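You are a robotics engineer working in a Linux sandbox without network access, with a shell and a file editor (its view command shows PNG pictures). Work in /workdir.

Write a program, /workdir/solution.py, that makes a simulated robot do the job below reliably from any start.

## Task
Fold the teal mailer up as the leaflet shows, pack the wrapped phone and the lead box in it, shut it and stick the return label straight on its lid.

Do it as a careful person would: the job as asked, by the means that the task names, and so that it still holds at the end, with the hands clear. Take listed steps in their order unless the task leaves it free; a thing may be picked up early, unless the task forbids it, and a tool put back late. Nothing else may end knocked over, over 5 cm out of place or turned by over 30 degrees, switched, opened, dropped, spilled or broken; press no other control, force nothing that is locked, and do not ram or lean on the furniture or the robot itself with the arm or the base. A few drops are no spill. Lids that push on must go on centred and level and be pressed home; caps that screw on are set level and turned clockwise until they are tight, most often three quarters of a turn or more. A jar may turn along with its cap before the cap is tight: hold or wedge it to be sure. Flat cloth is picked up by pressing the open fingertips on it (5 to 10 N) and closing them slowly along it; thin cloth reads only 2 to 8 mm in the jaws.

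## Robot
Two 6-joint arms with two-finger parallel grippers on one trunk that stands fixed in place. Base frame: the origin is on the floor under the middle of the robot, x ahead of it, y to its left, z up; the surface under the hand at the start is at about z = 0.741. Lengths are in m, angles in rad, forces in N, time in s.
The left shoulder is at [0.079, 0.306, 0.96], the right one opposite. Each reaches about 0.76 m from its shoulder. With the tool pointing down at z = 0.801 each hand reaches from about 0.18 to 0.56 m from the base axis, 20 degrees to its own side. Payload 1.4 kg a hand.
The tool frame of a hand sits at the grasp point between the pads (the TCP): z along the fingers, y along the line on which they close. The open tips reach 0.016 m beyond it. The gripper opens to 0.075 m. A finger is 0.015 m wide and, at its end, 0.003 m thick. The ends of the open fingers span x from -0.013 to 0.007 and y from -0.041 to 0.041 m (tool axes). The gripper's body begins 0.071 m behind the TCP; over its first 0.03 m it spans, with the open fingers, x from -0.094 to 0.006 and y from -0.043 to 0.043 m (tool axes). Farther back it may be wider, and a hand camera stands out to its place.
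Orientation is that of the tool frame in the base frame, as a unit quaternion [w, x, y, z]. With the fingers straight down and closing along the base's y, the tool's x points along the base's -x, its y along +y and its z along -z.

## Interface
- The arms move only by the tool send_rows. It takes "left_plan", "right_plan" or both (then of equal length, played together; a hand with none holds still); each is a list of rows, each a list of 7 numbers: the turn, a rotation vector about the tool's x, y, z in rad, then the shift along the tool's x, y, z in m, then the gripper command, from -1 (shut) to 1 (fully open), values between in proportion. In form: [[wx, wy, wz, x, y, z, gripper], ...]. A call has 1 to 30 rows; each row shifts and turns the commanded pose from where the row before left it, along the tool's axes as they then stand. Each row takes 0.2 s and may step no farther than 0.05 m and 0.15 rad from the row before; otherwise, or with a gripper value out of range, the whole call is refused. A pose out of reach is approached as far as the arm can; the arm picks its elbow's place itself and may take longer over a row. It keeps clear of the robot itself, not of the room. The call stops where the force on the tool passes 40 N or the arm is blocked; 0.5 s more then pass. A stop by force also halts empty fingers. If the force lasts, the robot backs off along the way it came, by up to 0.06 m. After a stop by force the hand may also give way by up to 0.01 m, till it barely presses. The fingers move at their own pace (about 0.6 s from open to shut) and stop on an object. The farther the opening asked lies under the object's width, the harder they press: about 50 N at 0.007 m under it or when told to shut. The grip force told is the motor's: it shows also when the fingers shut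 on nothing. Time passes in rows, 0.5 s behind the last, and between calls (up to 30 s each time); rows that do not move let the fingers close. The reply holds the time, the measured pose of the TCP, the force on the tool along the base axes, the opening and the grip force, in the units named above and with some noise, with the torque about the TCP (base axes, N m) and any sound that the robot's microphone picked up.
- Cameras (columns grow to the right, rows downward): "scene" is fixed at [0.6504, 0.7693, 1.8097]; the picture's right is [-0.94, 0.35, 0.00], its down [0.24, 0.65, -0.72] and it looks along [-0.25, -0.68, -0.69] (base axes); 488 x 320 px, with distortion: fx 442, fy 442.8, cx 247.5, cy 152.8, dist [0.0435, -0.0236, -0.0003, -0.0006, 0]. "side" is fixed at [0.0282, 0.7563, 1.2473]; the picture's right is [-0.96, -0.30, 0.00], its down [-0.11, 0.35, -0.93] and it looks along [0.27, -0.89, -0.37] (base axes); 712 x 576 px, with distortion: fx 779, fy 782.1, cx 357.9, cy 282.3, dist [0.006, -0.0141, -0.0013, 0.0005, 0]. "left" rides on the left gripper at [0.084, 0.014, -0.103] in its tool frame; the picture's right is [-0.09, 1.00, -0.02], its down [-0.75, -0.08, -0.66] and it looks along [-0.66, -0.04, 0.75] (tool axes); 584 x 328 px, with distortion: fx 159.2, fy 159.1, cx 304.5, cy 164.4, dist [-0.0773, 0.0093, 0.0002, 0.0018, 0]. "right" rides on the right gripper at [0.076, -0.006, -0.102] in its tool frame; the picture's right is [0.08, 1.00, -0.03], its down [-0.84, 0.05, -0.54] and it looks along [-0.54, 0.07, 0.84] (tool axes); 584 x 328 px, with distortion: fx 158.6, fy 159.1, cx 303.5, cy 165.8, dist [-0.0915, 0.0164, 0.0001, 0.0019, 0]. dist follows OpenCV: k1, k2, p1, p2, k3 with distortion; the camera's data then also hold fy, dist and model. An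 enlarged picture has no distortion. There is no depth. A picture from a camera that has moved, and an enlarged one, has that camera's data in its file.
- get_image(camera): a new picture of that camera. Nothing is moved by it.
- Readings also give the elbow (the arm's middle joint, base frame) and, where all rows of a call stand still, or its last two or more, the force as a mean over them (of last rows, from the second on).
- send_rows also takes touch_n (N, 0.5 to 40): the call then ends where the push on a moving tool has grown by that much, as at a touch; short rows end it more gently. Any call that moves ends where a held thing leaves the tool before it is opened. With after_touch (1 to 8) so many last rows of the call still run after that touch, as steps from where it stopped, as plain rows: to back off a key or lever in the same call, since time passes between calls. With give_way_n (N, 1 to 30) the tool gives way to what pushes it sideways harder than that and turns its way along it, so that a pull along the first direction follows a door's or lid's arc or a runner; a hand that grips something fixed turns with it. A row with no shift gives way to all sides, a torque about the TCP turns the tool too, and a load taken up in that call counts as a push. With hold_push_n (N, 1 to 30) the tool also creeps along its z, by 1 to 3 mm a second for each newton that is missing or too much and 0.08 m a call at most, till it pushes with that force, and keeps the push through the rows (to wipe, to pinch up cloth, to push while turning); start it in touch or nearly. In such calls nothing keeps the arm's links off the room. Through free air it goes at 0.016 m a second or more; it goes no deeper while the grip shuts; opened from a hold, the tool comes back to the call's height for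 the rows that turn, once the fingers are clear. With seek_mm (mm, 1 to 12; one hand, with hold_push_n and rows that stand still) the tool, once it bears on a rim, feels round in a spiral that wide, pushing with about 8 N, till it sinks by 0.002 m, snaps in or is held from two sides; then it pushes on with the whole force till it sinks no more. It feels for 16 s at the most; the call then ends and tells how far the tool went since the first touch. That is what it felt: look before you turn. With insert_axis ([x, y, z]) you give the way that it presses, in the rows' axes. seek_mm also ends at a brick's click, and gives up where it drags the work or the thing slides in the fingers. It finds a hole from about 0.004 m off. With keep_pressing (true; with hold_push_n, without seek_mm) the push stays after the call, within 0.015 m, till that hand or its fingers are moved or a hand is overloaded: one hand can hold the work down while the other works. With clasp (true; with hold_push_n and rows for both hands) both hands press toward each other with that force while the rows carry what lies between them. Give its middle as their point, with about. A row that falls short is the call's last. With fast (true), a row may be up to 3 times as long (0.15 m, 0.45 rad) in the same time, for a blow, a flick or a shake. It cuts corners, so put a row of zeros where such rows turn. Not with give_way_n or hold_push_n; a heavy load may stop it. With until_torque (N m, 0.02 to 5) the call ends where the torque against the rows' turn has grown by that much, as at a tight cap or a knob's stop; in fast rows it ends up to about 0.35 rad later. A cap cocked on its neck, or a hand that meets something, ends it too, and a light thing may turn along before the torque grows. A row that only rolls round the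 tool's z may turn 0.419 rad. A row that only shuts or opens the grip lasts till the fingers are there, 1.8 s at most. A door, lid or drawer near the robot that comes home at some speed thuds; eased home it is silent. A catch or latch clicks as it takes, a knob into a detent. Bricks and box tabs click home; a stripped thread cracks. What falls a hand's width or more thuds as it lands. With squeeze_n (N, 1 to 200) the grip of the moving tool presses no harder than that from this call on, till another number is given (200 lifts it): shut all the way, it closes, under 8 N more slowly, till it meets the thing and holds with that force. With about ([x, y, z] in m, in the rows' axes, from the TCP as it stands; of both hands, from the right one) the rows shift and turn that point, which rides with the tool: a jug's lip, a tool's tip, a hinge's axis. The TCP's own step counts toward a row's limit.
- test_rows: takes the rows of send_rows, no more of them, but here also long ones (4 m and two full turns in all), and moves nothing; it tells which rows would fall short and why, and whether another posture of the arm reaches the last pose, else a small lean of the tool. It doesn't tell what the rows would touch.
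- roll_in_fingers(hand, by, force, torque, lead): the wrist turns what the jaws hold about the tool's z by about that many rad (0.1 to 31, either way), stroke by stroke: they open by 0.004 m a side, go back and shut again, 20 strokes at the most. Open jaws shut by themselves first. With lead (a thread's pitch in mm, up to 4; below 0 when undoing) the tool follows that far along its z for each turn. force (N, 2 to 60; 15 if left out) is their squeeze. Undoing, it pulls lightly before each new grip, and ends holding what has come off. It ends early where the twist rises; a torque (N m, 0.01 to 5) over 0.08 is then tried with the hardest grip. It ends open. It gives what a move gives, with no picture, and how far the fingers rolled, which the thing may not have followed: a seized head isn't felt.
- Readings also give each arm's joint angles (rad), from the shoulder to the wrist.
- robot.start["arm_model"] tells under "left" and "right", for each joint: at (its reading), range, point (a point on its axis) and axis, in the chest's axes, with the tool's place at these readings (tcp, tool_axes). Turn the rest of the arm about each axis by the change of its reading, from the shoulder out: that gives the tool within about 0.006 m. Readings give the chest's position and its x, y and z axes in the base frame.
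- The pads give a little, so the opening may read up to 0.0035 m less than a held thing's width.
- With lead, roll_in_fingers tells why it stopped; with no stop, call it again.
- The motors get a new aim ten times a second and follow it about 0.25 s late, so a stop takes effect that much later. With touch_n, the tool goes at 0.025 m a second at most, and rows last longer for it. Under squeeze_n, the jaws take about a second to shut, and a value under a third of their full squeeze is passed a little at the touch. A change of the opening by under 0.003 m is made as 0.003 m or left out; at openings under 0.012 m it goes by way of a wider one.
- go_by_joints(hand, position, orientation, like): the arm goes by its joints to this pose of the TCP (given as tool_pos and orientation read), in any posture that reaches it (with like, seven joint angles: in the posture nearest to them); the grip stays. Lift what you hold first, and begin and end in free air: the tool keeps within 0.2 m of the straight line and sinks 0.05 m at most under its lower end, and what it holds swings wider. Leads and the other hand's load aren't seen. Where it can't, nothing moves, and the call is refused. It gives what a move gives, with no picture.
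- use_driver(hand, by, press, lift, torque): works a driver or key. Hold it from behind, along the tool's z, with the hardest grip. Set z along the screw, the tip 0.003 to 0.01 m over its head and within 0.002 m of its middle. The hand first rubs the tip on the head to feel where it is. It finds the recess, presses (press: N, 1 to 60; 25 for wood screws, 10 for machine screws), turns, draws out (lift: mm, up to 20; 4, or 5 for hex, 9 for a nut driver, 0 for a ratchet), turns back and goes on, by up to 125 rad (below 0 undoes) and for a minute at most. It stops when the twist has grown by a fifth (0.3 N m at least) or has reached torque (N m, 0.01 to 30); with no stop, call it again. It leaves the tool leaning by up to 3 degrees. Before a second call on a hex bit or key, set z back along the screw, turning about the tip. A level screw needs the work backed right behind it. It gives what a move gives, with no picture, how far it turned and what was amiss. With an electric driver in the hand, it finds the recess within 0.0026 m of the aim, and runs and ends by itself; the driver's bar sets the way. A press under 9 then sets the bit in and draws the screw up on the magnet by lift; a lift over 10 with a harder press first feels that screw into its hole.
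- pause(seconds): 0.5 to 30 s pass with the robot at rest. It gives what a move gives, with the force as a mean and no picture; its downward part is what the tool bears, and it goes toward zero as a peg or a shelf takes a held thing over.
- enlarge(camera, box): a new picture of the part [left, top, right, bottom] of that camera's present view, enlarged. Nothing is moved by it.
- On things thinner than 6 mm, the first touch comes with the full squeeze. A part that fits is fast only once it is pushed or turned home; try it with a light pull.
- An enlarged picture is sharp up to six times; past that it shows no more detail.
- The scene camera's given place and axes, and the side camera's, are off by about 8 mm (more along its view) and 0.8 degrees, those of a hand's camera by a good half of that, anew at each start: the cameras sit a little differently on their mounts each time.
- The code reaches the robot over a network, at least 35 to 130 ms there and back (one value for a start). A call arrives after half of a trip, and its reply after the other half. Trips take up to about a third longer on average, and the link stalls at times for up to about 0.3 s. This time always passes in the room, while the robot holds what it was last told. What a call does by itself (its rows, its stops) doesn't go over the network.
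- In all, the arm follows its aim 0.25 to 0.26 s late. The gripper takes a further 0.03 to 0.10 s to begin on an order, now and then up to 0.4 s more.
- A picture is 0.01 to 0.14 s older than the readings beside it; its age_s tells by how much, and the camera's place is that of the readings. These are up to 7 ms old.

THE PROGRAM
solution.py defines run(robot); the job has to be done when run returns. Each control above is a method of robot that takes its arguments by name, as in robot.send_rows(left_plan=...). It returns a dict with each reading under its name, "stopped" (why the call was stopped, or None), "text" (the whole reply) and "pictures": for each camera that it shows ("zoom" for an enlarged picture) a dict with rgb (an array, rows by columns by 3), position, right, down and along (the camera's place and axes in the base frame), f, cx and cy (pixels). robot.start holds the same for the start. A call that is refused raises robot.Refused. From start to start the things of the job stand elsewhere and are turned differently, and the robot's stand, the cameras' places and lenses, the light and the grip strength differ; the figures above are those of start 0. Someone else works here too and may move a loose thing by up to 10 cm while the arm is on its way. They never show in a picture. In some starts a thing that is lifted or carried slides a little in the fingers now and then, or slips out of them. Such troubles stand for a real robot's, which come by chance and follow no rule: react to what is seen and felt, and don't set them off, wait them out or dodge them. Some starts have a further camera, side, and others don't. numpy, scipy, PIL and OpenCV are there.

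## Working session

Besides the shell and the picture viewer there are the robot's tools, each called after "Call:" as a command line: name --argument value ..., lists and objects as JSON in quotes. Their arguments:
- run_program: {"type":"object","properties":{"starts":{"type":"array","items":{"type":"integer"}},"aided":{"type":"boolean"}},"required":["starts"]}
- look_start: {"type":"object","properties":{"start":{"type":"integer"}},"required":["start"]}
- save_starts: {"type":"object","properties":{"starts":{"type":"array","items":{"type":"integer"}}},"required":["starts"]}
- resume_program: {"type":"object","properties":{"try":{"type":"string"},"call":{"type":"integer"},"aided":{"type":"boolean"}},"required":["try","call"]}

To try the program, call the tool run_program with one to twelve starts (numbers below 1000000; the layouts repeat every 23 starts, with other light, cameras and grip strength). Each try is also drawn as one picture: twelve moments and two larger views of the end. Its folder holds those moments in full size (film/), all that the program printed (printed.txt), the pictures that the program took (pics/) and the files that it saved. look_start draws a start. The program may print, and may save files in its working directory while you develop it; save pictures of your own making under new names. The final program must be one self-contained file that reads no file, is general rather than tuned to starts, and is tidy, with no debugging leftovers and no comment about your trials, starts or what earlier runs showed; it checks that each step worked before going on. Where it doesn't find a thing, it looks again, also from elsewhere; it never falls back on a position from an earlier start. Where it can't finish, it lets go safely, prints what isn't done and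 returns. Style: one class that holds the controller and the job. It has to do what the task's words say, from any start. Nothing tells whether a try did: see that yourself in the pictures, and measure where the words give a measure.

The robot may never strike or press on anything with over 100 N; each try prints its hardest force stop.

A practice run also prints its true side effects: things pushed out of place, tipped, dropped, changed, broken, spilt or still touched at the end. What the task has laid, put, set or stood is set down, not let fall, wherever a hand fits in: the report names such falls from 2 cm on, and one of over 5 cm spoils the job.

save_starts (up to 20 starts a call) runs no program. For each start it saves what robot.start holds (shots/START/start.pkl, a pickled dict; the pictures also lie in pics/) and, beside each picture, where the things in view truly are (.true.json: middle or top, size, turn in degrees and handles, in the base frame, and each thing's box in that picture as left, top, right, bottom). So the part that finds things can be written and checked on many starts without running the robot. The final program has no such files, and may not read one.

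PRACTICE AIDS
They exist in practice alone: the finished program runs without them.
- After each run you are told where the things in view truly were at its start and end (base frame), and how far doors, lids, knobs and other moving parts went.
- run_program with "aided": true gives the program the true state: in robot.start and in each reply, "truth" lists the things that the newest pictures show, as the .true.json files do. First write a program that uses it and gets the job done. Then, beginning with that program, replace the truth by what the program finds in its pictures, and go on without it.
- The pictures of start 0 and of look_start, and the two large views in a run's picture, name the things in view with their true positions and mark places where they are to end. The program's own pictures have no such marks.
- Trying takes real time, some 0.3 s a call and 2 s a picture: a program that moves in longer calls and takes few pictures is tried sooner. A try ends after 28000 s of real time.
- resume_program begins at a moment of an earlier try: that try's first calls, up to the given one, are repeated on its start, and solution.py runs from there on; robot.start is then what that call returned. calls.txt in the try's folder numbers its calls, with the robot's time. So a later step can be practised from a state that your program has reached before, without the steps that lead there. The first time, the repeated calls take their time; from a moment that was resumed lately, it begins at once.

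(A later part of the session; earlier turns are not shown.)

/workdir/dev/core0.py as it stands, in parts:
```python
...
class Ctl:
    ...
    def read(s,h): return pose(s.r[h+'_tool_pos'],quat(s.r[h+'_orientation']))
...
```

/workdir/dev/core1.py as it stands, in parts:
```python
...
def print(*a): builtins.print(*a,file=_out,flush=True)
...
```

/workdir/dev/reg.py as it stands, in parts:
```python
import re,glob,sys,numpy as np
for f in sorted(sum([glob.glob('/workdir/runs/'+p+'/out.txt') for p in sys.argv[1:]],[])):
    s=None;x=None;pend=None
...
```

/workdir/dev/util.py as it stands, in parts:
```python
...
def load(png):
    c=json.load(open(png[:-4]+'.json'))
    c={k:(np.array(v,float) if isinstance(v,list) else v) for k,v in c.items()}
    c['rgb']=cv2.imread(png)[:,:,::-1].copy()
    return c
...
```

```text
truly, at the start (base frame, m): teal mailer middle [0.451, -0.035, 0.749], turned -102.0 degrees; wrapped phone middle [0.607, 0.134, 0.757], turned -123.0 degrees; teal mailer inside top [0.455, -0.035, 0.75], turned -102.0 degrees; lead box middle [0.342, 0.175, 0.757], turned -96.0 degrees; return label middle [0.564, -0.318, 0.823], turned -109.0 degrees; teal mailer right front ear middle [0.346, -0.128, 0.749], turned to -0.0 degrees (shut 90.0, open 0.0); teal mailer right inner wall middle [0.413, -0.213, 0.749], turned to -0.0 degrees (shut 90.0, open 0.0); teal mailer right wall top middle [0.42, -0.183, 0.749], turned to -0.0 degrees (shut 90.0, open 0.0); teal mailer left front ear middle [0.392, 0.093, 0.749], turned to -0.0 degrees (shut 90.0, open 0.0); teal mailer right outer wall middle [0.426, -0.152, 0.749], turned to -0.0 degrees (shut 90.0, open 0.0); teal mailer front wall middle [0.368, -0.017, 0.749], turned to 0.0 degrees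 (shut 90.0, open 0.0); teal mailer right back ear middle [0.509, -0.162, 0.749], turned to 0.0 degrees (shut 90.0, open 0.0); teal mailer left outer wall middle [0.475, 0.083, 0.749], turned to -0.0 degrees (shut 90.0, open 0.0); teal mailer left wall top middle [0.482, 0.113, 0.749], turned to -0.0 degrees (shut 90.0, open 0.0); teal mailer left inner wall middle [0.488, 0.144, 0.749], turned to -0.0 degrees (shut 90.0, open 0.0); teal mailer back wall middle [0.534, -0.052, 0.749], turned to -0.0 degrees (shut 90.0, open 0.0)
truly, at the end (base frame, m): teal mailer middle [0.44, 0.094, 0.749], turned -95.0 degrees; wrapped phone middle [0.44, 0.097, 0.758], turned -96.0 degrees; teal mailer inside top [0.444, 0.093, 0.75], turned -95.0 degrees; lead box middle [0.437, 0.099, 0.776], turned -94.0 degrees; return label middle [0.438, 0.074, 0.806], turned -95.0 degrees; teal mailer left wall top middle [0.448, 0.182, 0.807], turned to 88.6 degrees (shut 90.0, open 0.0); teal mailer left front ear middle [0.417, 0.185, 0.776], turned to 89.5 degrees (shut 90.0, open 0.0); teal mailer right wall top middle [0.432, 0.005, 0.807], turned to 88.1 degrees (shut 90.0, open 0.0); teal mailer right front ear middle [0.401, 0.008, 0.776], turned to 89.5 degrees (shut 90.0, open 0.0); teal mailer left outer wall middle [0.448, 0.184, 0.778], turned to 89.6 degrees (shut 90.0, open 0.0); teal mailer left lid wing middle [0.447, 0.175, 0.783], turned to 92.4 degrees (shut 90.0, open 0.0); teal mailer left inner wall middle [0.448, 0.18, 0.778], turned to 91.2 degrees (shut 90.0, open 0.0); teal mailer right outer wall middle [0.432, 0.003, 0.778], turned to 89.6 degrees (shut 90.0, open 0.0); teal mailer right lid wing middle [0.432, 0.011, 0.783], turned to 88.2 degrees (shut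 90.0, open 0.0); teal mailer right inner wall middle [0.433, 0.008, 0.778], turned to 91.9 degrees (shut 90.0, open 0.0); teal mailer left back ear middle [0.479, 0.179, 0.776], turned to 89.5 degrees (shut 90.0, open 0.0)
truly, parts that move: teal mailer right front ear turns from 90 (shut) to 0 (open) degrees: -0 at the start, -20.8 to 149.8 on the way, 89.5 at the end; teal mailer right inner wall turns from 90 (shut) to 0 (open) degrees: -0 at the start, -0 to 107.6 on the way, 91.9 at the end; teal mailer right wall top turns from 90 (shut) to 0 (open) degrees: -0 at the start, -0 to 103.3 on the way, 88.1 at the end; teal mailer left front ear turns from 90 (shut) to 0 (open) degrees: -0 at the start, -20.8 to 153.8 on the way, 89.5 at the end; teal mailer right outer wall turns from 90 (shut) to 0 (open) degrees: -0 at the start, -0 to 90.4 on the way, 89.6 at the end; teal mailer front wall turns from 90 (shut) to 0 (open) degrees: 0 at the start, 0 to 146.8 on the way, 89.4 at the end; teal mailer right back ear turns from 90 (shut) to 0 (open) degrees: 0 at the start, -9.3 to 151.9 on the way, 89.5 at the end; teal mailer left outer wall turns from 90 (shut) to 0 (open) degrees: -0 at the start, -0 to 90.6 on the way, 89.6 at the end
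The mailer is folded, packed, shut and labelled.

start 135: the program ran to its end; ended at 1257 s after 699 calls; force stops 0; side effects: none; picture: runs/121_start135/film.png
truly, at the start (base frame, m): teal mailer middle [0.253, -0.022, 0.741], turned -91.0 degrees; wrapped phone middle [0.479, 0.209, 0.748], turned 27.0 degrees; teal mailer inside top [0.257, -0.022, 0.742], turned -91.0 degrees; lead box middle [0.288, 0.254, 0.75], turned 178.0 degrees; return label middle [0.376, -0.322, 0.815], turned -71.0 degrees; teal mailer right back ear middle [0.334, -0.136, 0.741], turned to 0.0 degrees (shut 90.0, open 0.0); teal mailer right outer wall middle [0.251, -0.142, 0.741], turned to -0.0 degrees (shut 90.0, open 0.0); teal mailer right wall top middle [0.25, -0.173, 0.741], turned to 0.0 degrees (shut 90.0, open 0.0); teal mailer left back ear middle [0.339, 0.09, 0.741], turned to 0.0 degrees (shut 90.0, open 0.0); teal mailer right inner wall middle [0.25, -0.204, 0.741], turned to 0.0 degrees (shut 90.0, open 0.0); teal mailer left inner wall middle [0.257, 0.16, 0.741], turned to 0.0 degrees (shut 90.0, open 0.0); teal mailer back wall middle [0.338, -0.023, 0.741], turned to -0.0 degrees (shut 90.0, open 0.0); teal mailer left wall top middle [0.256, 0.13, 0.741], turned to 0.0 degrees (shut 90.0, open 0.0); teal mailer right lid wing middle [0.422, -0.129, 0.741], turned to 0.0 degrees (shut 90.0, open 0.0); teal mailer left lid wing middle [0.426, 0.079, 0.741], turned to 0.0 degrees (shut 90.0, open 0.0); teal mailer left outer wall middle [0.255, 0.098, 0.741], turned to -0.0 degrees (shut 90.0, open 0.0)
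truly, at the end (base frame, m): teal mailer middle [0.427, 0.109, 0.741], turned -93.0 degrees; wrapped phone middle [0.432, 0.114, 0.75], turned 86.0 degrees; teal mailer inside top [0.431, 0.109, 0.742], turned -93.0 degrees; lead box middle [0.428, 0.113, 0.769], turned 87.0 degrees; return label middle [0.423, 0.087, 0.798], turned -93.0 degrees; teal mailer left wall top middle [0.433, 0.197, 0.799], turned to 89.0 degrees (shut 90.0, open 0.0); teal mailer right wall top middle [0.422, 0.02, 0.799], turned to 89.4 degrees (shut 90.0, open 0.0); teal mailer left front ear middle [0.401, 0.199, 0.769], turned to 89.5 degrees (shut 90.0, open 0.0); teal mailer right front ear middle [0.39, 0.022, 0.769], turned to 89.5 degrees (shut 90.0, open 0.0); teal mailer left outer wall middle [0.433, 0.2, 0.77], turned to 89.6 degrees (shut 90.0, open 0.0); teal mailer right outer wall middle [0.422, 0.018, 0.77], turned to 89.6 degrees (shut 90.0, open 0.0); teal mailer left lid wing middle [0.432, 0.191, 0.775], turned to 89.9 degrees (shut 90.0, open 0.0); teal mailer left inner wall middle [0.432, 0.195, 0.77], turned to 91.0 degrees (shut 90.0, open 0.0); teal mailer right inner wall middle [0.422, 0.023, 0.77], turned to 90.5 degrees (shut 90.0, open 0.0); teal mailer right lid wing middle [0.422, 0.028, 0.775], turned to 94.8 degrees (shut 90.0, open 0.0); teal mailer left back ear middle [0.464, 0.195, 0.768], turned to 89.5 degrees (shut 90.0, open 0.0)
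truly, parts that move: teal mailer right back ear turns from 90 (shut) to 0 (open) degrees: 0 at the start, -7.4 to 150.3 on the way, 89.5 at the end; teal mailer right outer wall turns from 90 (shut) to 0 (open) degrees: -0 at the start, -0 to 90.4 on the way, 89.6 at the end; teal mailer right wall top turns from 90 (shut) to 0 (open) degrees: 0 at the start, 0 to 103.7 on the way, 89.4 at the end; teal mailer left back ear turns from 90 (shut) to 0 (open) degrees: 0 at the start, -17.3 to 151.8 on the way, 89.5 at the end; teal mailer right inner wall turns from 90 (shut) to 0 (open) degrees: 0 at the start, 0 to 106.5 on the way, 90.5 at the end; teal mailer left inner wall turns from 90 (shut) to 0 (open) degrees: 0 at the start, 0 to 108.1 on the way, 91 at the end; teal mailer back wall turns from 90 (shut) to 0 (open) degrees: -0 at the start, -0 to 147.2 on the way, 90.7 at the end; teal mailer left wall top turns from 90 (shut) to 0 (open) degrees: 0 at the start, 0 to 103.1 on the way, 89 at the end
The mailer is folded, packed, shut and labelled.

start 136: the program ran to its end; ended at 1228 s after 708 calls; force stops 0; side effects: none; picture: runs/121_start136/film.png
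truly, at the start (base frame, m): teal mailer middle [0.448, -0.014, 0.731], turned -89.0 degrees; wrapped phone middle [0.748, 0.245, 0.739], turned 77.0 degrees; teal mailer inside top [0.452, -0.014, 0.732], turned -89.0 degrees; lead box middle [0.567, 0.214, 0.74], turned 52.0 degrees; return label middle [0.58, -0.275, 0.805], turned -62.0 degrees; teal mailer right front ear middle [0.367, -0.128, 0.731], turned to -0.0 degrees (shut 90.0, open 0.0); teal mailer front wall middle [0.364, -0.015, 0.731], turned to 0.0 degrees (shut 90.0, open 0.0); teal mailer right outer wall middle [0.45, -0.134, 0.731], turned to -0.0 degrees (shut 90.0, open 0.0); teal mailer right wall top middle [0.451, -0.165, 0.731], turned to 0.0 degrees (shut 90.0, open 0.0); teal mailer right inner wall middle [0.451, -0.196, 0.731], turned to 0.0 degrees (shut 90.0, open 0.0); teal mailer left front ear middle [0.363, 0.098, 0.731], turned to -0.0 degrees (shut 90.0, open 0.0); teal mailer right back ear middle [0.534, -0.126, 0.731], turned to 0.0 degrees (shut 90.0, open 0.0); teal mailer back wall middle [0.533, -0.013, 0.731], turned to -0.0 degrees (shut 90.0, open 0.0); teal mailer left outer wall middle [0.446, 0.106, 0.731], turned to -0.0 degrees (shut 90.0, open 0.0); teal mailer left wall top middle [0.446, 0.137, 0.731], turned to 0.0 degrees (shut 90.0, open 0.0); teal mailer left back ear middle [0.53, 0.1, 0.731], turned to 0.0 degrees (shut 90.0, open 0.0)
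truly, at the end (base frame, m): teal mailer middle [0.431, 0.105, 0.731], turned -92.0 degrees; wrapped phone middle [0.43, 0.109, 0.74], turned 87.0 degrees; teal mailer inside top [0.435, 0.104, 0.732], turned -92.0 degrees; lead box middle [0.43, 0.111, 0.759], turned 89.0 degrees; return label middle [0.431, 0.086, 0.788], turned -91.0 degrees; teal mailer left wall top middle [0.434, 0.193, 0.789], turned to 90.1 degrees (shut 90.0, open 0.0); teal mailer right wall top middle [0.429, 0.016, 0.789], turned to 88.5 degrees (shut 90.0, open 0.0); teal mailer left front ear middle [0.402, 0.194, 0.759], turned to 89.5 degrees (shut 90.0, open 0.0); teal mailer right front ear middle [0.397, 0.017, 0.759], turned to 89.5 degrees (shut 90.0, open 0.0); teal mailer left outer wall middle [0.434, 0.195, 0.76], turned to 89.6 degrees (shut 90.0, open 0.0); teal mailer left lid wing middle [0.433, 0.187, 0.765], turned to 89.0 degrees (shut 90.0, open 0.0); teal mailer left inner wall middle [0.434, 0.191, 0.761], turned to 89.9 degrees (shut 90.0, open 0.0); teal mailer right outer wall middle [0.429, 0.014, 0.76], turned to 89.6 degrees (shut 90.0, open 0.0); teal mailer right lid wing middle [0.429, 0.022, 0.765], turned to 88.9 degrees (shut 90.0, open 0.0); teal mailer right inner wall middle [0.429, 0.018, 0.761], turned to 91.5 degrees (shut 90.0, open 0.0); teal mailer left back ear middle [0.465, 0.192, 0.758], turned to 89.5 degrees (shut 90.0, open 0.0)
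truly, parts that move: teal mailer right front ear turns from 90 (shut) to 0 (open) degrees: -0 at the start, -20 to 150.8 on the way, 89.5 at the end; teal mailer front wall turns from 90 (shut) to 0 (open) degrees: 0 at the start, 0 to 146.5 on the way, 89.4 at the end; teal mailer right outer wall turns from 90 (shut) to 0 (open) degrees: -0 at the start, -0 to 90.4 on the way, 89.6 at the end; teal mailer right wall top turns from 90 (shut) to 0 (open) degrees: 0 at the start, 0 to 103.4 on the way, 88.5 at the end; teal mailer right inner wall turns from 90 (shut) to 0 (open) degrees: 0 at the start, 0 to 107.5 on the way, 91.5 at the end; teal mailer left front ear turns from 90 (shut) to 0 (open) degrees: -0 at the start, -20 to 156.9 on the way, 89.5 at the end; teal mailer right back ear turns from 90 (shut) to 0 (open) degrees: 0 at the start, -8.6 to 148.2 on the way, 89.5 at the end; teal mailer back wall turns from 90 (shut) to 0 (open) degrees: -0 at the start, -0 to 150.7 on the way, 90.7 at the end
The mailer is folded, packed, shut and labelled.

start 137: the program ran to its end; ended at 1255 s after 734 calls; force stops 0; side effects: none; picture: runs/121_start137/film.png
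truly, at the start (base frame, m): teal mailer middle [0.314, -0.139, 0.733], turned -79.0 degrees; wrapped phone middle [0.531, 0.098, 0.741], turned -61.0 degrees; teal mailer inside top [0.318, -0.138, 0.734], turned -79.0 degrees; lead box middle [0.305, 0.135, 0.742], turned -44.0 degrees; return label middle [0.489, -0.388, 0.807], turned -98.0 degrees; teal mailer left inner wall middle [0.278, 0.04, 0.733], turned to 0.0 degrees (shut 90.0, open 0.0); teal mailer right outer wall middle [0.338, -0.256, 0.733], turned to -0.0 degrees (shut 90.0, open 0.0); teal mailer right front ear middle [0.255, -0.266, 0.733], turned to -0.0 degrees (shut 90.0, open 0.0); teal mailer left wall top middle [0.284, 0.01, 0.733], turned to 0.0 degrees (shut 90.0, open 0.0); teal mailer right wall top middle [0.344, -0.287, 0.733], turned to 0.0 degrees (shut 90.0, open 0.0); teal mailer left outer wall middle [0.291, -0.021, 0.733], turned to -0.0 degrees (shut 90.0, open 0.0); teal mailer right inner wall middle [0.35, -0.317, 0.733], turned to 0.0 degrees (shut 90.0, open 0.0); teal mailer left front ear middle [0.21, -0.044, 0.733], turned to -0.0 degrees (shut 90.0, open 0.0); teal mailer left back ear middle [0.374, -0.011, 0.733], turned to 0.0 degrees (shut 90.0, open 0.0); teal mailer front wall middle [0.231, -0.155, 0.733], turned to 0.0 degrees (shut 90.0, open 0.0); teal mailer right back ear middle [0.418, -0.233, 0.733], turned to 0.0 degrees (shut 90.0, open 0.0)
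truly, at the end (base frame, m): teal mailer middle [0.446, 0.067, 0.733], turned -92.0 degrees; wrapped phone middle [0.445, 0.075, 0.742], turned -92.0 degrees; teal mailer inside top [0.45, 0.067, 0.734], turned -92.0 degrees; lead box middle [0.441, 0.073, 0.761], turned -91.0 degrees; return label middle [0.447, 0.052, 0.79], turned -91.0 degrees; teal mailer right wall top middle [0.443, -0.021, 0.791], turned to 88.0 degrees (shut 90.0, open 0.0); teal mailer left wall top middle [0.45, 0.156, 0.791], turned to 88.1 degrees (shut 90.0, open 0.0); teal mailer right front ear middle [0.411, -0.02, 0.761], turned to 89.5 degrees (shut 90.0, open 0.0); teal mailer left front ear middle [0.418, 0.157, 0.761], turned to 89.5 degrees (shut 90.0, open 0.0); teal mailer right outer wall middle [0.443, -0.024, 0.762], turned to 89.6 degrees (shut 90.0, open 0.0); teal mailer left outer wall middle [0.45, 0.158, 0.762], turned to 89.6 degrees (shut 90.0, open 0.0); teal mailer right lid wing middle [0.443, -0.015, 0.767], turned to 91.2 degrees (shut 90.0, open 0.0); teal mailer right inner wall middle [0.443, -0.019, 0.763], turned to 91.9 degrees (shut 90.0, open 0.0); teal mailer left lid wing middle [0.449, 0.15, 0.767], turned to 90.5 degrees (shut 90.0, open 0.0); teal mailer left inner wall middle [0.45, 0.153, 0.763], turned to 91.7 degrees (shut 90.0, open 0.0); teal mailer right back ear middle [0.474, -0.022, 0.76], turned to 89.5 degrees (shut 90.0, open 0.0)
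truly, parts that move: teal mailer left inner wall turns from 90 (shut) to 0 (open) degrees: 0 at the start, 0 to 97.6 on the way, 91.7 at the end; teal mailer right outer wall turns from 90 (shut) to 0 (open) degrees: -0 at the start, -0 to 90.4 on the way, 89.6 at the end; teal mailer right front ear turns from 90 (shut) to 0 (open) degrees: -0 at the start, -18.3 to 150.2 on the way, 89.5 at the end; teal mailer left wall top turns from 90 (shut) to 0 (open) degrees: 0 at the start, 0 to 100.3 on the way, 88.1 at the end; teal mailer right wall top turns from 90 (shut) to 0 (open) degrees: 0 at the start, 0 to 103.4 on the way, 88 at the end; teal mailer left outer wall turns from 90 (shut) to 0 (open) degrees: -0 at the start, -0 to 90.5 on the way, 89.6 at the end; teal mailer right inner wall turns from 90 (shut) to 0 (open) degrees: 0 at the start, 0 to 107.1 on the way, 91.9 at the end; teal mailer left front ear turns from 90 (shut) to 0 (open) degrees: -0 at the start, -18.3 to 153.2 on the way, 89.5 at the end
The mailer is folded, packed, shut and labelled.
```

View /workdir/runs/121_start115/film.png

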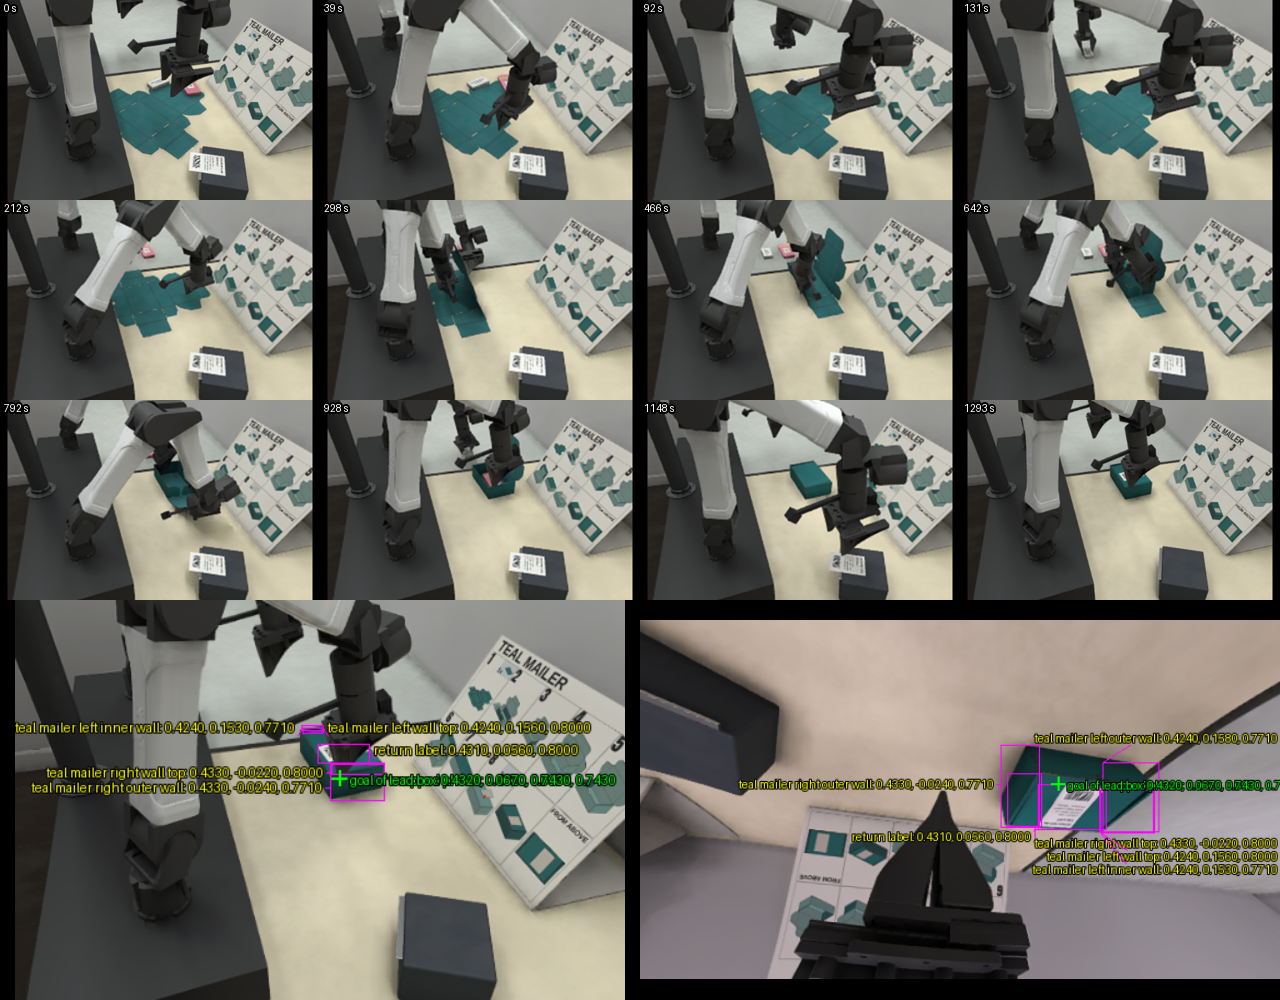

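```bash
cd /workdir/runs; ls 121_start115 121_start115/film; ls 121_start115/pics | tail -20; tail -75 121_start115/calls.txt | cut -c1-200; grep -n "left the tool\|thud" 121_start128/calls.txt | cut -c1-300
```

```text
121_start115:
calls.txt
film
film.png
pics
printed.txt
solution.py

121_start115/film:
00_0s.png
01_39s.png
02_92s.png
03_131s.png
04_212s.png
05_298s.png
06_466s.png
07_642s.png
08_792s.png
09_928s.png
10_1148s.png
11_1293s.png
751_zoom.json
751_zoom.png
752_zoom.json
752_zoom.png
753_zoom.json
753_zoom.png
756_zoom.json
756_zoom.png
784_zoom.json
784_zoom.png
785_zoom.json
785_zoom.png
824_zoom.json
824_zoom.png
825_zoom.json
825_zoom.png
838_zoom.json
838_zoom.png
839_zoom.json
839_zoom.png
711 1166.1 s send_rows
712 1167.1 s send_rows
713 1168.1 s send_rows
714 1169.1 s send_rows
715 1170.1 s send_rows
716 1171.5 s send_rows
717 1174.9 s send_rows
718 1176.2 s send_rows
719 1179.4 s send_rows
720 1180.6 s send_rows
721 1181.5 s go_by_joints
722 1182.6 s send_rows
723 1183.6 s send_rows
724 1187.4 s send_rows
725 1187.5 s enlarge
726 1187.7 s enlarge
727 1192.8 s send_rows
728 1194.5 s send_rows
729 1198.3 s send_rows
730 1199.3 s send_rows
731 1200.5 s send_rows
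732 1203.9 s send_rows
733 1205.1 s send_rows
734 1208.0 s send_rows
735 1208.8 s send_rows
736 1210.1 s send_rows
737 1210.9 s send_rows
738 1211.7 s send_rows
739 1213.0 s send_rows
740 1214.4 s send_rows
741 1215.7 s send_rows
742 1216.5 s send_rows
743 1217.3 s send_rows
744 1218.1 s send_rows
745 1219.2 s go_by_joints
746 1220.6 s send_rows
747 1227.3 s send_rows
748 1233.9 s send_rows
749 1236.1 s send_rows
750 1236.9 s send_rows
751 1238.9 s send_rows
752 1239.7 s send_rows
753 1241.7 s send_rows
754 1242.5 s send_rows
755 1244.8 s send_rows
756 1245.6 s send_rows
757 1247.0 s send_rows
758 1253.9 s send_rows
759 1260.5 s send_rows
760 1264.1 s send_rows
761 1265.3 s send_rows
762 1266.2 s go_by_joints
763 1267.8 s send_rows
764 1267.9 s enlarge
765 1268.4 s enlarge
766 1270.1 s send_rows
767 1271.4 s send_rows
768 1272.8 s send_rows
769 1274.0 s send_rows
770 1275.4 s send_rows
771 1276.7 s send_rows
772 1278.0 s send_rows
773 1279.0 s send_rows
774 1280.0 s go_by_joints
775 1281.7 s go_by_joints
776 1283.0 s send_rows
777 1283.1 s enlarge
778 1283.2 s enlarge
779 1285.4 s send_rows
780 1286.6 s send_rows
781 1287.6 s send_rows
782 1288.8 s send_rows
783 1289.9 s go_by_joints
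784 1291.5 s send_rows
785 1293.1 s send_rows
```

```bash
cd /workdir; python3 - <<'E'
from PIL import Image
fs=['runs/121_start115/pics/%d_zoom.png'%k for k in (756,784,785,824,825,839)]
ims=[Image.open(f).convert('RGB') for f in fs]
print([i.size for i in ims])
W=640;H=360
o=Image.new('RGB',(W*2,H*3))
for k,i in enumerate(ims): o.paste(i.resize((W,H)),(k%2*W,k//2*H))
o.save('view/a.png')
E
ls runs/121_start128/pics | awk 'NR%2==0' | tr '\n' ' ' | tail -c 900; sed -n 440,520p runs/121_start128/calls.txt | tr '\n' ';'
```

```text
[(584, 327), (584, 327), (584, 327), (584, 327), (584, 327), (584, 327)]
ng 337_zoom.png 341_zoom.png 362_zoom.png 363_zoom.png 365_zoom.png 370_zoom.png 374_zoom.png 391_zoom.png 392_zoom.png 394_zoom.png 396_zoom.png 410_zoom.png 420_zoom.png 434_zoom.png 447_zoom.png 461_zoom.png 487_zoom.png 488_zoom.png 490_zoom.png 492_zoom.png 506_zoom.png 515_zoom.png 540_zoom.png 541_zoom.png 543_zoom.png 556_zoom.png 565_zoom.png 571_zoom.png 575_zoom.png 576_zoom.png 578_zoom.png 596_zoom.png 605_zoom.png 611_zoom.png 615_zoom.png 616_zoom.png 619_zoom.png 627_zoom.png 639_zoom.png 640_zoom.png 642_zoom.png 651_zoom.png 667_zoom.png 668_zoom.png 670_zoom.png 679_zoom.png 695_zoom.png 696_zoom.png 700_zoom.png 710_zoom.png 711_zoom.png 720_zoom.png 734_zoom.png 735_zoom.png 740_zoom.png 741_zoom.png 742_zoom.png 743_zoom.png 746_zoom.png 747_zoom.png 748_zoom.png 749_zoom.png 751_zoom.png 765_zoom.png 766_zoom.png 786_zoom.png 787_zoom.png 790_zoom.png 791_zoom.png 440 750.0 s send_rows;441 750.1 s enlarge;442 751.3 s send_rows;443 752.4 s send_rows;444 753.4 s send_rows;445 754.4 s send_rows;446 755.5 s send_rows;447 756.5 s send_rows;448 757.5 s send_rows;449 758.6 s send_rows;450 761.0 s send_rows;451 763.2 s send_rows;452 764.8 s pause;453 765.9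 s send_rows;454 766.0 s enlarge;455 767.8 s send_rows;456 770.5 s send_rows;457 772.1 s send_rows;458 774.3 s send_rows;459 779.6 s send_rows;460 784.3 s send_rows;461 785.5 s send_rows;462 787.8 s send_rows;463 788.0 s enlarge;464 791.3 s send_rows;465 798.0 s send_rows;466 800.4 s send_rows;467 802.4 s send_rows;468 805.6 s send_rows;469 807.9 s send_rows;470 809.8 s send_rows;471 811.1 s send_rows;472 813.1 s send_rows;473 814.7 s pause;474 816.9 s send_rows;475 818.3 s send_rows;476 819.6 s send_rows;477 820.8 s send_rows;478 822.0 s send_rows;479 823.9 s send_rows;480 825.3 s send_rows;481 826.6 s send_rows;482 828.2 s send_rows;483 829.3 s send_rows;484 831.3 s send_rows;485 832.4 s send_rows;486 834.4 s send_rows;487 834.5 s enlarge;488 834.7 s enlarge;489 839.7 s send_rows;490 839.9 s enlarge;491 841.4 s send_rows;492 842.4 s send_rows;493 843.4 s send_rows;494 844.5 s send_rows;495 845.9 s send_rows;496 847.9 s send_rows;497 849.1 s pause;498 850.3 s send_rows;499 852.2 s send_rows;500 853.2 s send_rows;501 854.3 s send_rows;502 854.4 s enlarge;503 858.0 s send_rows;504 859.1 s send_rows;505 860.1 s send_rows;506 861.2 s send_rows;507 862.2 s send_rows;508 863.3 s send_rows;509 864.4 s send_rows;510 865.5 s send_rows;511 865.6 s enlarge;512 868.3 s send_rows;513 869.3 s send_rows;514 871.1 s send_rows;515 872.4 s send_rows;516 873.4 s send_rows;517 873.5 s enlarge;518 874.6 s send_rows;519 878.7 s send_rows;520 880.1 s send_rows;
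```

View /workdir/view/a.png

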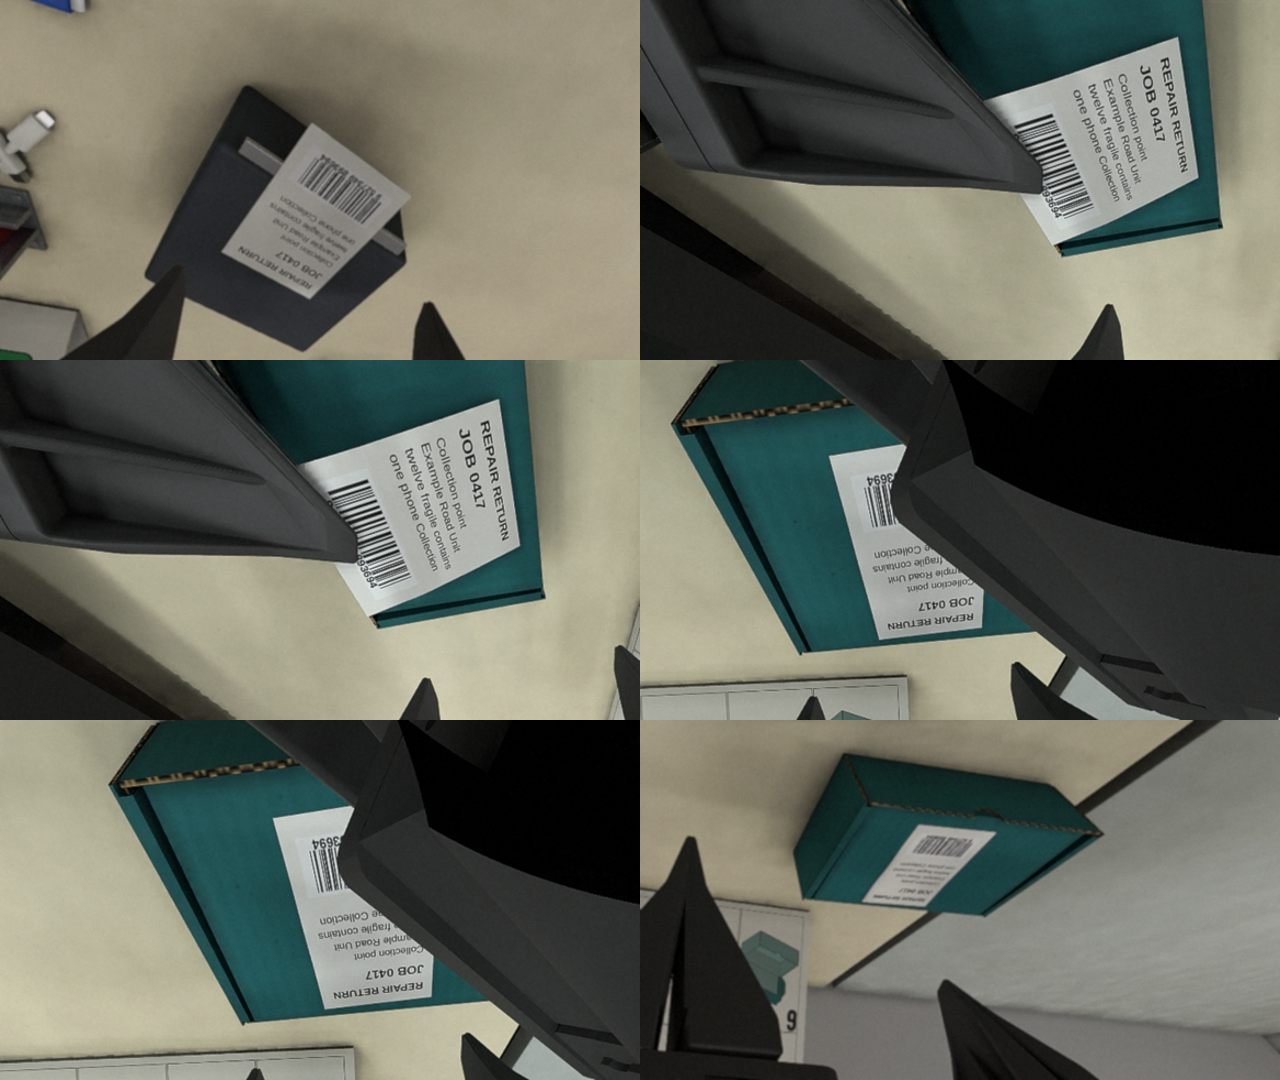

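```bash
cd /workdir; for k in 784 824 838 839; do python3 -c "
import json;d=json.load(open('runs/121_start115/pics/${k}_zoom.json'));print($k,{k:d[k] for k in ('position','along','down','right')})"; done; for k in 786; do python3 -c "
import json;d=json.load(open('runs/121_start128/pics/${k}_zoom.json'));print($k,{k:d[k] for k in ('position','along','down','right')})"; done
for s in 115 117 121 123 125 128 129 130 134 135 136 137; do echo $s $(grep go_by runs/121_start$s/calls.txt | awk '{print $2}'); done
python3 - <<'E'
from PIL import Image
import glob
fs=['runs/121_start128/pics/%d_zoom.png'%k for k in (543,556,565,571,575,576)]
ims=[Image.open(f).convert('RGB') for f in fs]
W=584;H=327
o=Image.new('RGB',(W*2,H*3))
for k,i in enumerate(ims): o.paste(i.resize((W,H)),(k%2*W,k//2*H))
o.save('view/a.png')
E
```

```text
784 {'position': [0.4661, 0.1119, 0.9872], 'along': [0.026, -0.8016, -0.5972], 'down': [-0.1291, -0.5951, 0.7932], 'right': [0.9913, -0.0566, 0.119]}
824 {'position': [0.3217, 0.0503, 0.9503], 'along': [0.8774, 0.0113, -0.4797], 'down': [0.4797, -0.0447, 0.8763], 'right': [0.0116, 0.999, 0.0447]}
838 {'position': [0.3232, 0.0528, 0.9617], 'along': [0.8979, -0.0873, -0.4315], 'down': [0.4332, 0.0011, 0.9013], 'right': [0.0781, 0.9962, -0.0388]}
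839 {'position': [0.2516, -0.1643, 0.9854], 'along': [0.7433, 0.1703, -0.6469], 'down': [0.6257, 0.165, 0.7624], 'right': [-0.2366, 0.9715, -0.0161]}
786 {'position': [0.3297, 0.0853, 0.944], 'along': [0.8738, -0.198, -0.4443], 'down': [0.4623, 0.0539, 0.8851], 'right': [0.1513, 0.9787, -0.1386]}
115 1181.5 1219.2 1266.2 1280.0 1281.7 1289.9
117 1155.9
121 349.1
123 1181.2
125
128
129
130 1106.6
134 1108.4
135
136 1175.3
137 925.6 1205.8
```

View /workdir/view/a.png

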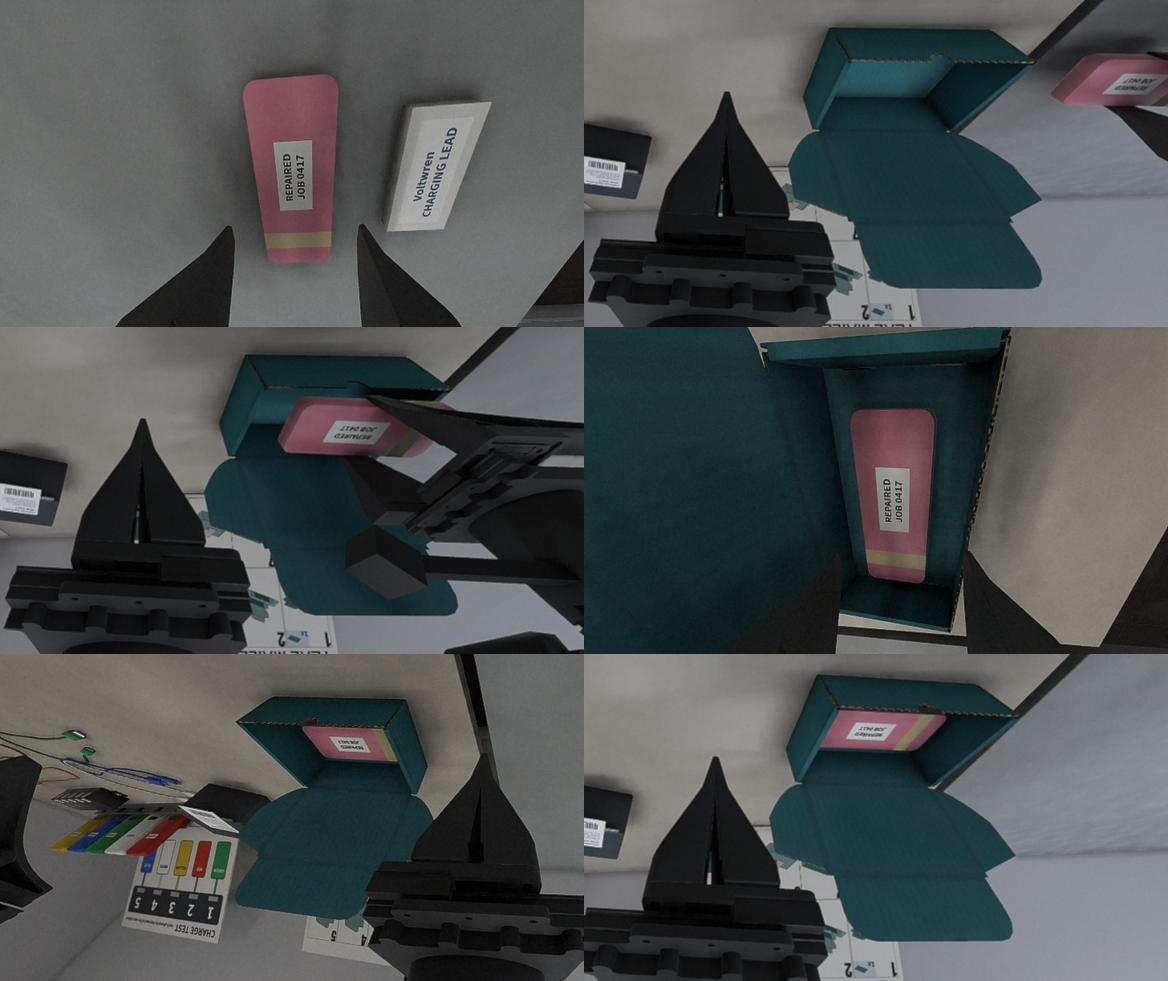

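```bash
cd /workdir; cat src/dev.py | cut -c1-220 | head -120; grep -c "left the tool" runs/*/out.txt | grep -v ":0" | tr '\n' ' ' | sed 's/runs\///g; s/\/out.txt//g'
```

```text
# ================================================================ development harness
import pickle, base64, zlib, time, sys, traceback
np.set_printoptions(suppress=True, linewidth=220, precision=1)
OUT = open('out.txt', 'w')
def vec(a, d=0): return '(' + ','.join('%.*f' % (d, x) for x in a) + ')'
def short(n): return ''.join(w[0] for w in n.split()) if 'wing' not in n else n[0]+'W'
STRICT = False
class Spy:
    def __init__(s, robot): s.r = robot; s.n = 0; s.truth = {}; s.fresh = set(); s.take(robot.start); s.t = robot.start['time_s']
    def take(s, r, moved=True):
        if moved: s.fresh = set()
        for t in r.get('truth', []):
            n = t['name'].replace('teal mailer ', ''); s.truth[n] = t; s.fresh.add(n)
    def __getattr__(s, k):
        f = getattr(s.r, k)
        if k in ('start', 'Refused'): return f
        def g(**kw):
            r = f(**kw); s.n += 1; s.take(r, k not in ('enlarge', 'get_image', 'test_rows')); s.t = r.get('time_s', s.t)
            if k in ('send_rows', 'go_by_joints', 'pause'):
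                extra = [l for l in r['text'].split('\n') if not l.startswith(('left_', 'right_', 'chest', 'time_s')) and ('joints allow' not in l or 'reach' in l or 'lean' in l) and not l.startswith('stops so far')]
                extra += [l[-90:] for l in r['text'].split('\n') if l not in extra and re.search('click|thud|sound|heard|crack', l)]
                if extra: print('  !! call', s.n, 't%.0f' % s.t, [a for a in kw if 'plan' in a], 'STOP' if r['stopped'] else '', ' '.join(extra).replace('out of reach, approached as far as the arm can','short').replace('
                if r['stopped'] and STRICT and 'left the tool' not in r['text']: raise RuntimeError('force stop')
            return r
        return g
class Dev(Packer):
    saved = []
    def note(s, *a): print('[%d t%.0f c%.0f]' % (s.robot.n, s.robot.t, time.process_time()), *a, file=OUT, flush=True)
    def true_box(s):
        m = s.robot.truth['teal mailer']; return pose(1e3*np.array(m['centre']), rz(m['yaw']))
    def report(s, tag='', names=()):
        R = s.robot
        f = ' '.join('%s=%.0f%s' % (short(n), s.folds[n], '(%.0f)' % R.truth[n]['now'] if n in R.fresh else '') for n in NAMES[1:] if n in names or n in ('front wall','back wall') and s.folds[n] or abs(s.ang(n)-s.folds[n
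        e = ''
        if 'teal mailer' in R.fresh:
            if not hasattr(s, 'G'): s.G = s.box[:3, 3] - s.true_box()[:3, 3]; s.note('gauge', s.G)
            e = 'err %s %.1f tilt %s' % ((s.box[:2, 3] - s.G[:2] - s.true_box()[:2, 3]).round(), heading(s.box) - heading(s.true_box()), R.truth['teal mailer']['tilt'])
        s.note(tag, s.box[:2, 3].round(), '%.1f' % heading(s.box), e, f)
    def interpret(s, views, ranges, or_else=()):
        before = dict(G=getattr(s,'G',None), box=s.box, folds=dict(s.folds), ranges=ranges, or_else=or_else, n=s.robot.n, views=[(v.pose, v.f, v.centre, cv2.imencode('.png', v.rgb.round().astype(np.uint8))[1]) for v in v
        r = Packer.interpret(s, views, ranges, or_else)
        pickle.dump(dict(before, after=(s.box, s.folds)), open('look%04d.pkl' % s.robot.n, 'wb'))
        s.report('look %d %.2f' % (r.count, r.share), ranges)
        if r.share < .3 or any(abs(s.folds[n] - s.ang(n)) > 30 for n in NAMES[1:]): s.note('?? MISREAD')
        return r
    def view(s, hand, points=None, corner=None):
        v = Packer.view(s, hand, points, corner)
        if KEEP: pickle.dump(dict(view=(v.pose, v.f, v.centre, cv2.imencode('.png', v.rgb.round().astype(np.uint8))[1]), box=s.box, folds=s.folds, truth=s.robot.truth), open('view%04d.pkl' % s.robot.n, 'wb'))
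        return v
    def move_both(s, paths, speed=100):
        r = Packer.move_both(s, paths, speed)
        for h in paths:
            a = s.arms[h]
            print(SIDE[h], norm(a.push), *a.joints.round(4), *s.read_joints(h), *a.sense.round(2), *s.error_terms(h, a.joints, a.sense)[1].round(2), file=open('lag.txt', 'a'))
        return r
    def where(s, hand, tag='', finger=0):
        m = [SIDE[hand], 1, 1]; B = inv(s.box)
        s.note(tag, hand[0], vec(apply(B @ s.tip(hand), (0, -SIDE[hand]*finger*500*s.reply[hand+'_finger_gap'], 0))*m, 1), 'miss', vec(B[:3, :3] @ (s.tip(hand) - s.arms[hand].goal)[:3, 3]*m), 'rot %.0f' % np.degrees(norm
               ' '.join('%s=%.0f' % (short(n), s.robot.truth[n]['now']) for n in NAMES[1:] if n in s.robot.fresh and abs(s.robot.truth[n]['now']) > 2))
    def pad(s, hand, finger=1): return apply(inv(s.box) @ s.tip(hand), (0, -SIDE[hand]*finger*500*s.reply[hand+'_finger_gap'], 0))*[SIDE[hand], 1, 1]
    def ang(s, n): return s.robot.truth[n]['now'] if n in s.robot.fresh else np.nan
    def things(s):
        s.note('things', *['%s %s %.0f err %s %.0f%s' % (t.name[:4], vec(p[:2, 3]), heading(p), vec(p[:2, 3] - s.G[:2] - 1e3*np.array(s.robot.truth[t.name]['centre'][:2])), wrap(heading(p) - s.robot.truth[t.name]['yaw'],
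    def shot(s, cam='side', half=170, p=None, save=True):
        S = s.cams.get(cam)
        if S is None: return
        q = apply(inv(s.camera_pose(S)), apply(s.box, (0, 20, 60)) if p is None else p); u = S['f']*q[:2]/q[2] + (S['cx'], S['cy']); k = half*S['f']/q[2]; H, W = S['shape']
        r = s.robot.enlarge(camera=cam, box=[int(max(0, u[0]-k*W/H)), int(max(0, u[1]-k)), int(min(W, u[0]+k*W/H)), int(min(H, u[1]+k))])
        if save: cv2.imwrite('s%04d.png' % s.robot.n, r['pictures']['zoom']['rgb'][..., ::-1])
    def peek(s, tag='', *names):
        s.shot(); s.shot('scene', save=False); R = s.robot
        for h in HANDS:
            if not {'front wall','back wall'} <= R.fresh: R.get_image(camera=h)
        B = inv(s.box); m = R.truth['teal mailer']
        loc = lambda n: vec(apply(B, 1e3*np.array(R.truth[n]['centre']) + s.G)) if n in R.fresh else '?'
        s.note(tag, loc('teal mailer'), 'yaw %.0f tilt %s' % (m['yaw'] - heading(s.box), m['tilt']), *[short(n) + loc(n) for n in names], *['%s=%.0f' % (short(n), R.truth[n]['now']) for n in NAMES[1:] if n in R.fresh and
    def snap(s, hand, points=None):
        v = s.view(hand, points); cv2.imwrite('s%04d.png' % s.robot.n, np.uint8(v.rgb[::-1, ::-1, ::-1]))
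    def see(s, hand, tag='', finger=0):
        s.peek(); s.robot.fresh = set(); s.where(hand, tag, finger)
    def trial(s, name):
        done = s.__dict__.setdefault('tried', set())
        if name in done or name not in TRIAL: return False
        done.add(name); on = int(s.arms['left'].zero[0]*1000) % TRIAL[name] == 0
        if on: s.note('TRIAL', name)
        return on
    def ok(s, x): assert x
    def adopt(s):
        s.peek('adopt'); m = s.true_box(); s.box = pose(np.r_[m[:2, 3] + s.G[:2], s.box[2, 3]], m[:3, :3])
        for n in NAMES[1:]: s.folds[n] = s.robot.truth[n]['now'] if n in s.robot.fresh else s.folds[n]
    def checkpoint(s, name):
        d = {k: v for k, v in s.__dict__.items() if k not in ('robot', 'reply')}; d['places'] = {t.name: p for t, p in s.places.items()}
        pickle.dump(dict(d=d, n=s.robot.n, key=s.reply['left_joint angles']+s.reply['right_joint angles']), open('ck_%s.pkl' % name, 'wb')); s.note('== checkpoint', name, 'call', s.robot.n)
def run(robot):
    spy = Spy(robot); stages = STAGES
    if RESUME:
        key = np.array(robot.start['left_joint angles']+robot.start['right_joint angles'])
        ck = min(pickle.loads(zlib.decompress(base64.b64decode(RESUME))), key=lambda c: abs(key-c['key']).max())
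        job = Dev.__new__(Dev); job.__dict__.update(ck['d']); job.robot = spy; job.reply = robot.start; spy.n = ck['n']; job.clicks = 0
        for a in job.arms.values(): a.source = getattr(a, 'source', None)
        job.places = {t: ck['d']['places'][t.name] for t in (PHONE, LEAD_BOX, LABEL) if t.name in ck['d'].get('places', {})}
    else:
        job = Dev(spy); job.cams = {k: dict({a: b for a, b in v.items() if a != 'rgb'}, shape=v['rgb'].shape[:2]) for k, v in robot.start['pictures'].items()}
    try:
        for name in stages:
            assert any(job.attempt(getattr(job, name)) for _ in range(3)); job.wait(0.5); job.checkpoint(name)
    except Exception:
        job.note('FAILED', repr(sys.exc_info()[1]), [(f.name, f.lineno) for f in traceback.extract_tb(sys.exc_info()[2])][1:])

        job.wait(0.5)
        for n in NAMES[1:]: job.folds[n] = spy.truth[n]['now'] if n in spy.truth else job.folds[n]
        job.checkpoint('fail')
019_start14:1 051_start14:1 059_start14:1 060_start14:1 064_start14:1 074_start14:1 074_start3:1 074_start9:3 078_start14:1 079_start14:1 080_start14:1 088_start0:3 090_start0:1 091_start0:2 092_start20:1 092_start8:2 093_start5:1 094_start1:2 094_start10:2 094_start12:3 094_start19:3 094_start20:3 096_start11:2 096_start15:2 096_start16:3 096_start17:2 096_start18:2 096_start2:3 096_start22:2 096_start6:3 096_start8:2 100_start6:1 105_start18:1 111_start14:2 111_start15:3 111_start3:1 111_start4:2 111_start5:2 111_start7:1 112_start23:3 112_start25:3 112_start26:1 112_start29:2 112_start30:1 112_start31:2 112_start33:2 112_start36:2 112_start38:2 112_start43:2 112_start44:2 113_start30:1 114_start30:1 117_start30:2 118_start24:2 118_start26:2 118_start27:4 118_start28:1 118_start30:5 118_start32:3 118_start34:3 118_start35:4 118_start37:1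 118_start39:2 118_start40:2 118_start41:2 120_start37:7 120_start40:2 120_start42:5 120_start45:6 120_start46:2 120_start47:3 
```

```bash
cd /workdir; python3 - <<'E'
import glob,re
for f in sorted(glob.glob('runs/*/out.txt')):
    L=open(f).read().split('\n'); held=None
    for i,l in enumerate(L):
        if ' grasp ' in l: held=l
        if 'things' in l or 'checkpoint' in l: held=None
        if held and ('left the tool' in l or 'thud' in l): print(f[5:-8], held[:50],'|', l[:170])
n=sum(open(f).read().count(' grasp ') for f in glob.glob('runs/*/out.txt')); print(n,'grasps')
E
ls -d runs/*_start{0,23,46}/ck_shut.pkl runs/*_start{13,36}/ck_fold_sides.pkl 2>/dev/null; grep -h " grip " runs/1[01]*/out.txt | cut -c1-60 | awk '{print $5,$6,$7}' | sort | uniq -c
```

```text
094_start19 [484 t784 c20] grasp wrapped phone [  0.    0.  -1 |   !! call 485 t786 ['left_plan'] STOP stopped in row 6 (left hand): the held thing left the tool
096_start11 [524 t837 c25] grasp wrapped phone [  0.    0.  -1 |   !! call 525 t839 ['left_plan'] STOP stopped in row 5 (left hand): the held thing left the tool
096_start16 [497 t774 c22] grasp lead box [  0.    0.  -15.    |   !! call 498 t776 ['left_plan'] STOP stopped in row 5 (left hand): the held thing left the tool
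118_start27 [604 t917 c31] grasp wrapped phone [  0.    0.  -1 |   !! call 606 t921 ['left_plan'] STOP stopped in row 5 (left hand): the held thing left the tool
118_start30 [649 t1048 c30] grasp wrapped phone [  0.    0.  - |   !! call 651 t1050 ['left_plan'] STOP stopped in row 1 (left hand): the held thing left the tool
269 grasps
runs/112_start23/ck_shut.pkl
runs/112_start36/ck_fold_sides.pkl
      5 (-15, 90) 10
      1 (-15, 90) 15
      2 (-15, 90) 20
      1 (-15, 90) 25
      2 (-15, 90) 30
      1 (-15, 90) 35
      4 (0, 90) 10
      1 (0, 90) 15
      1 (15, 90) 10
      1 (30, -90) 10
      1 (30, 90) 10
      1 (30, 90) 15
      1 (45, -90) 15
      1 (45, -90) 25
```

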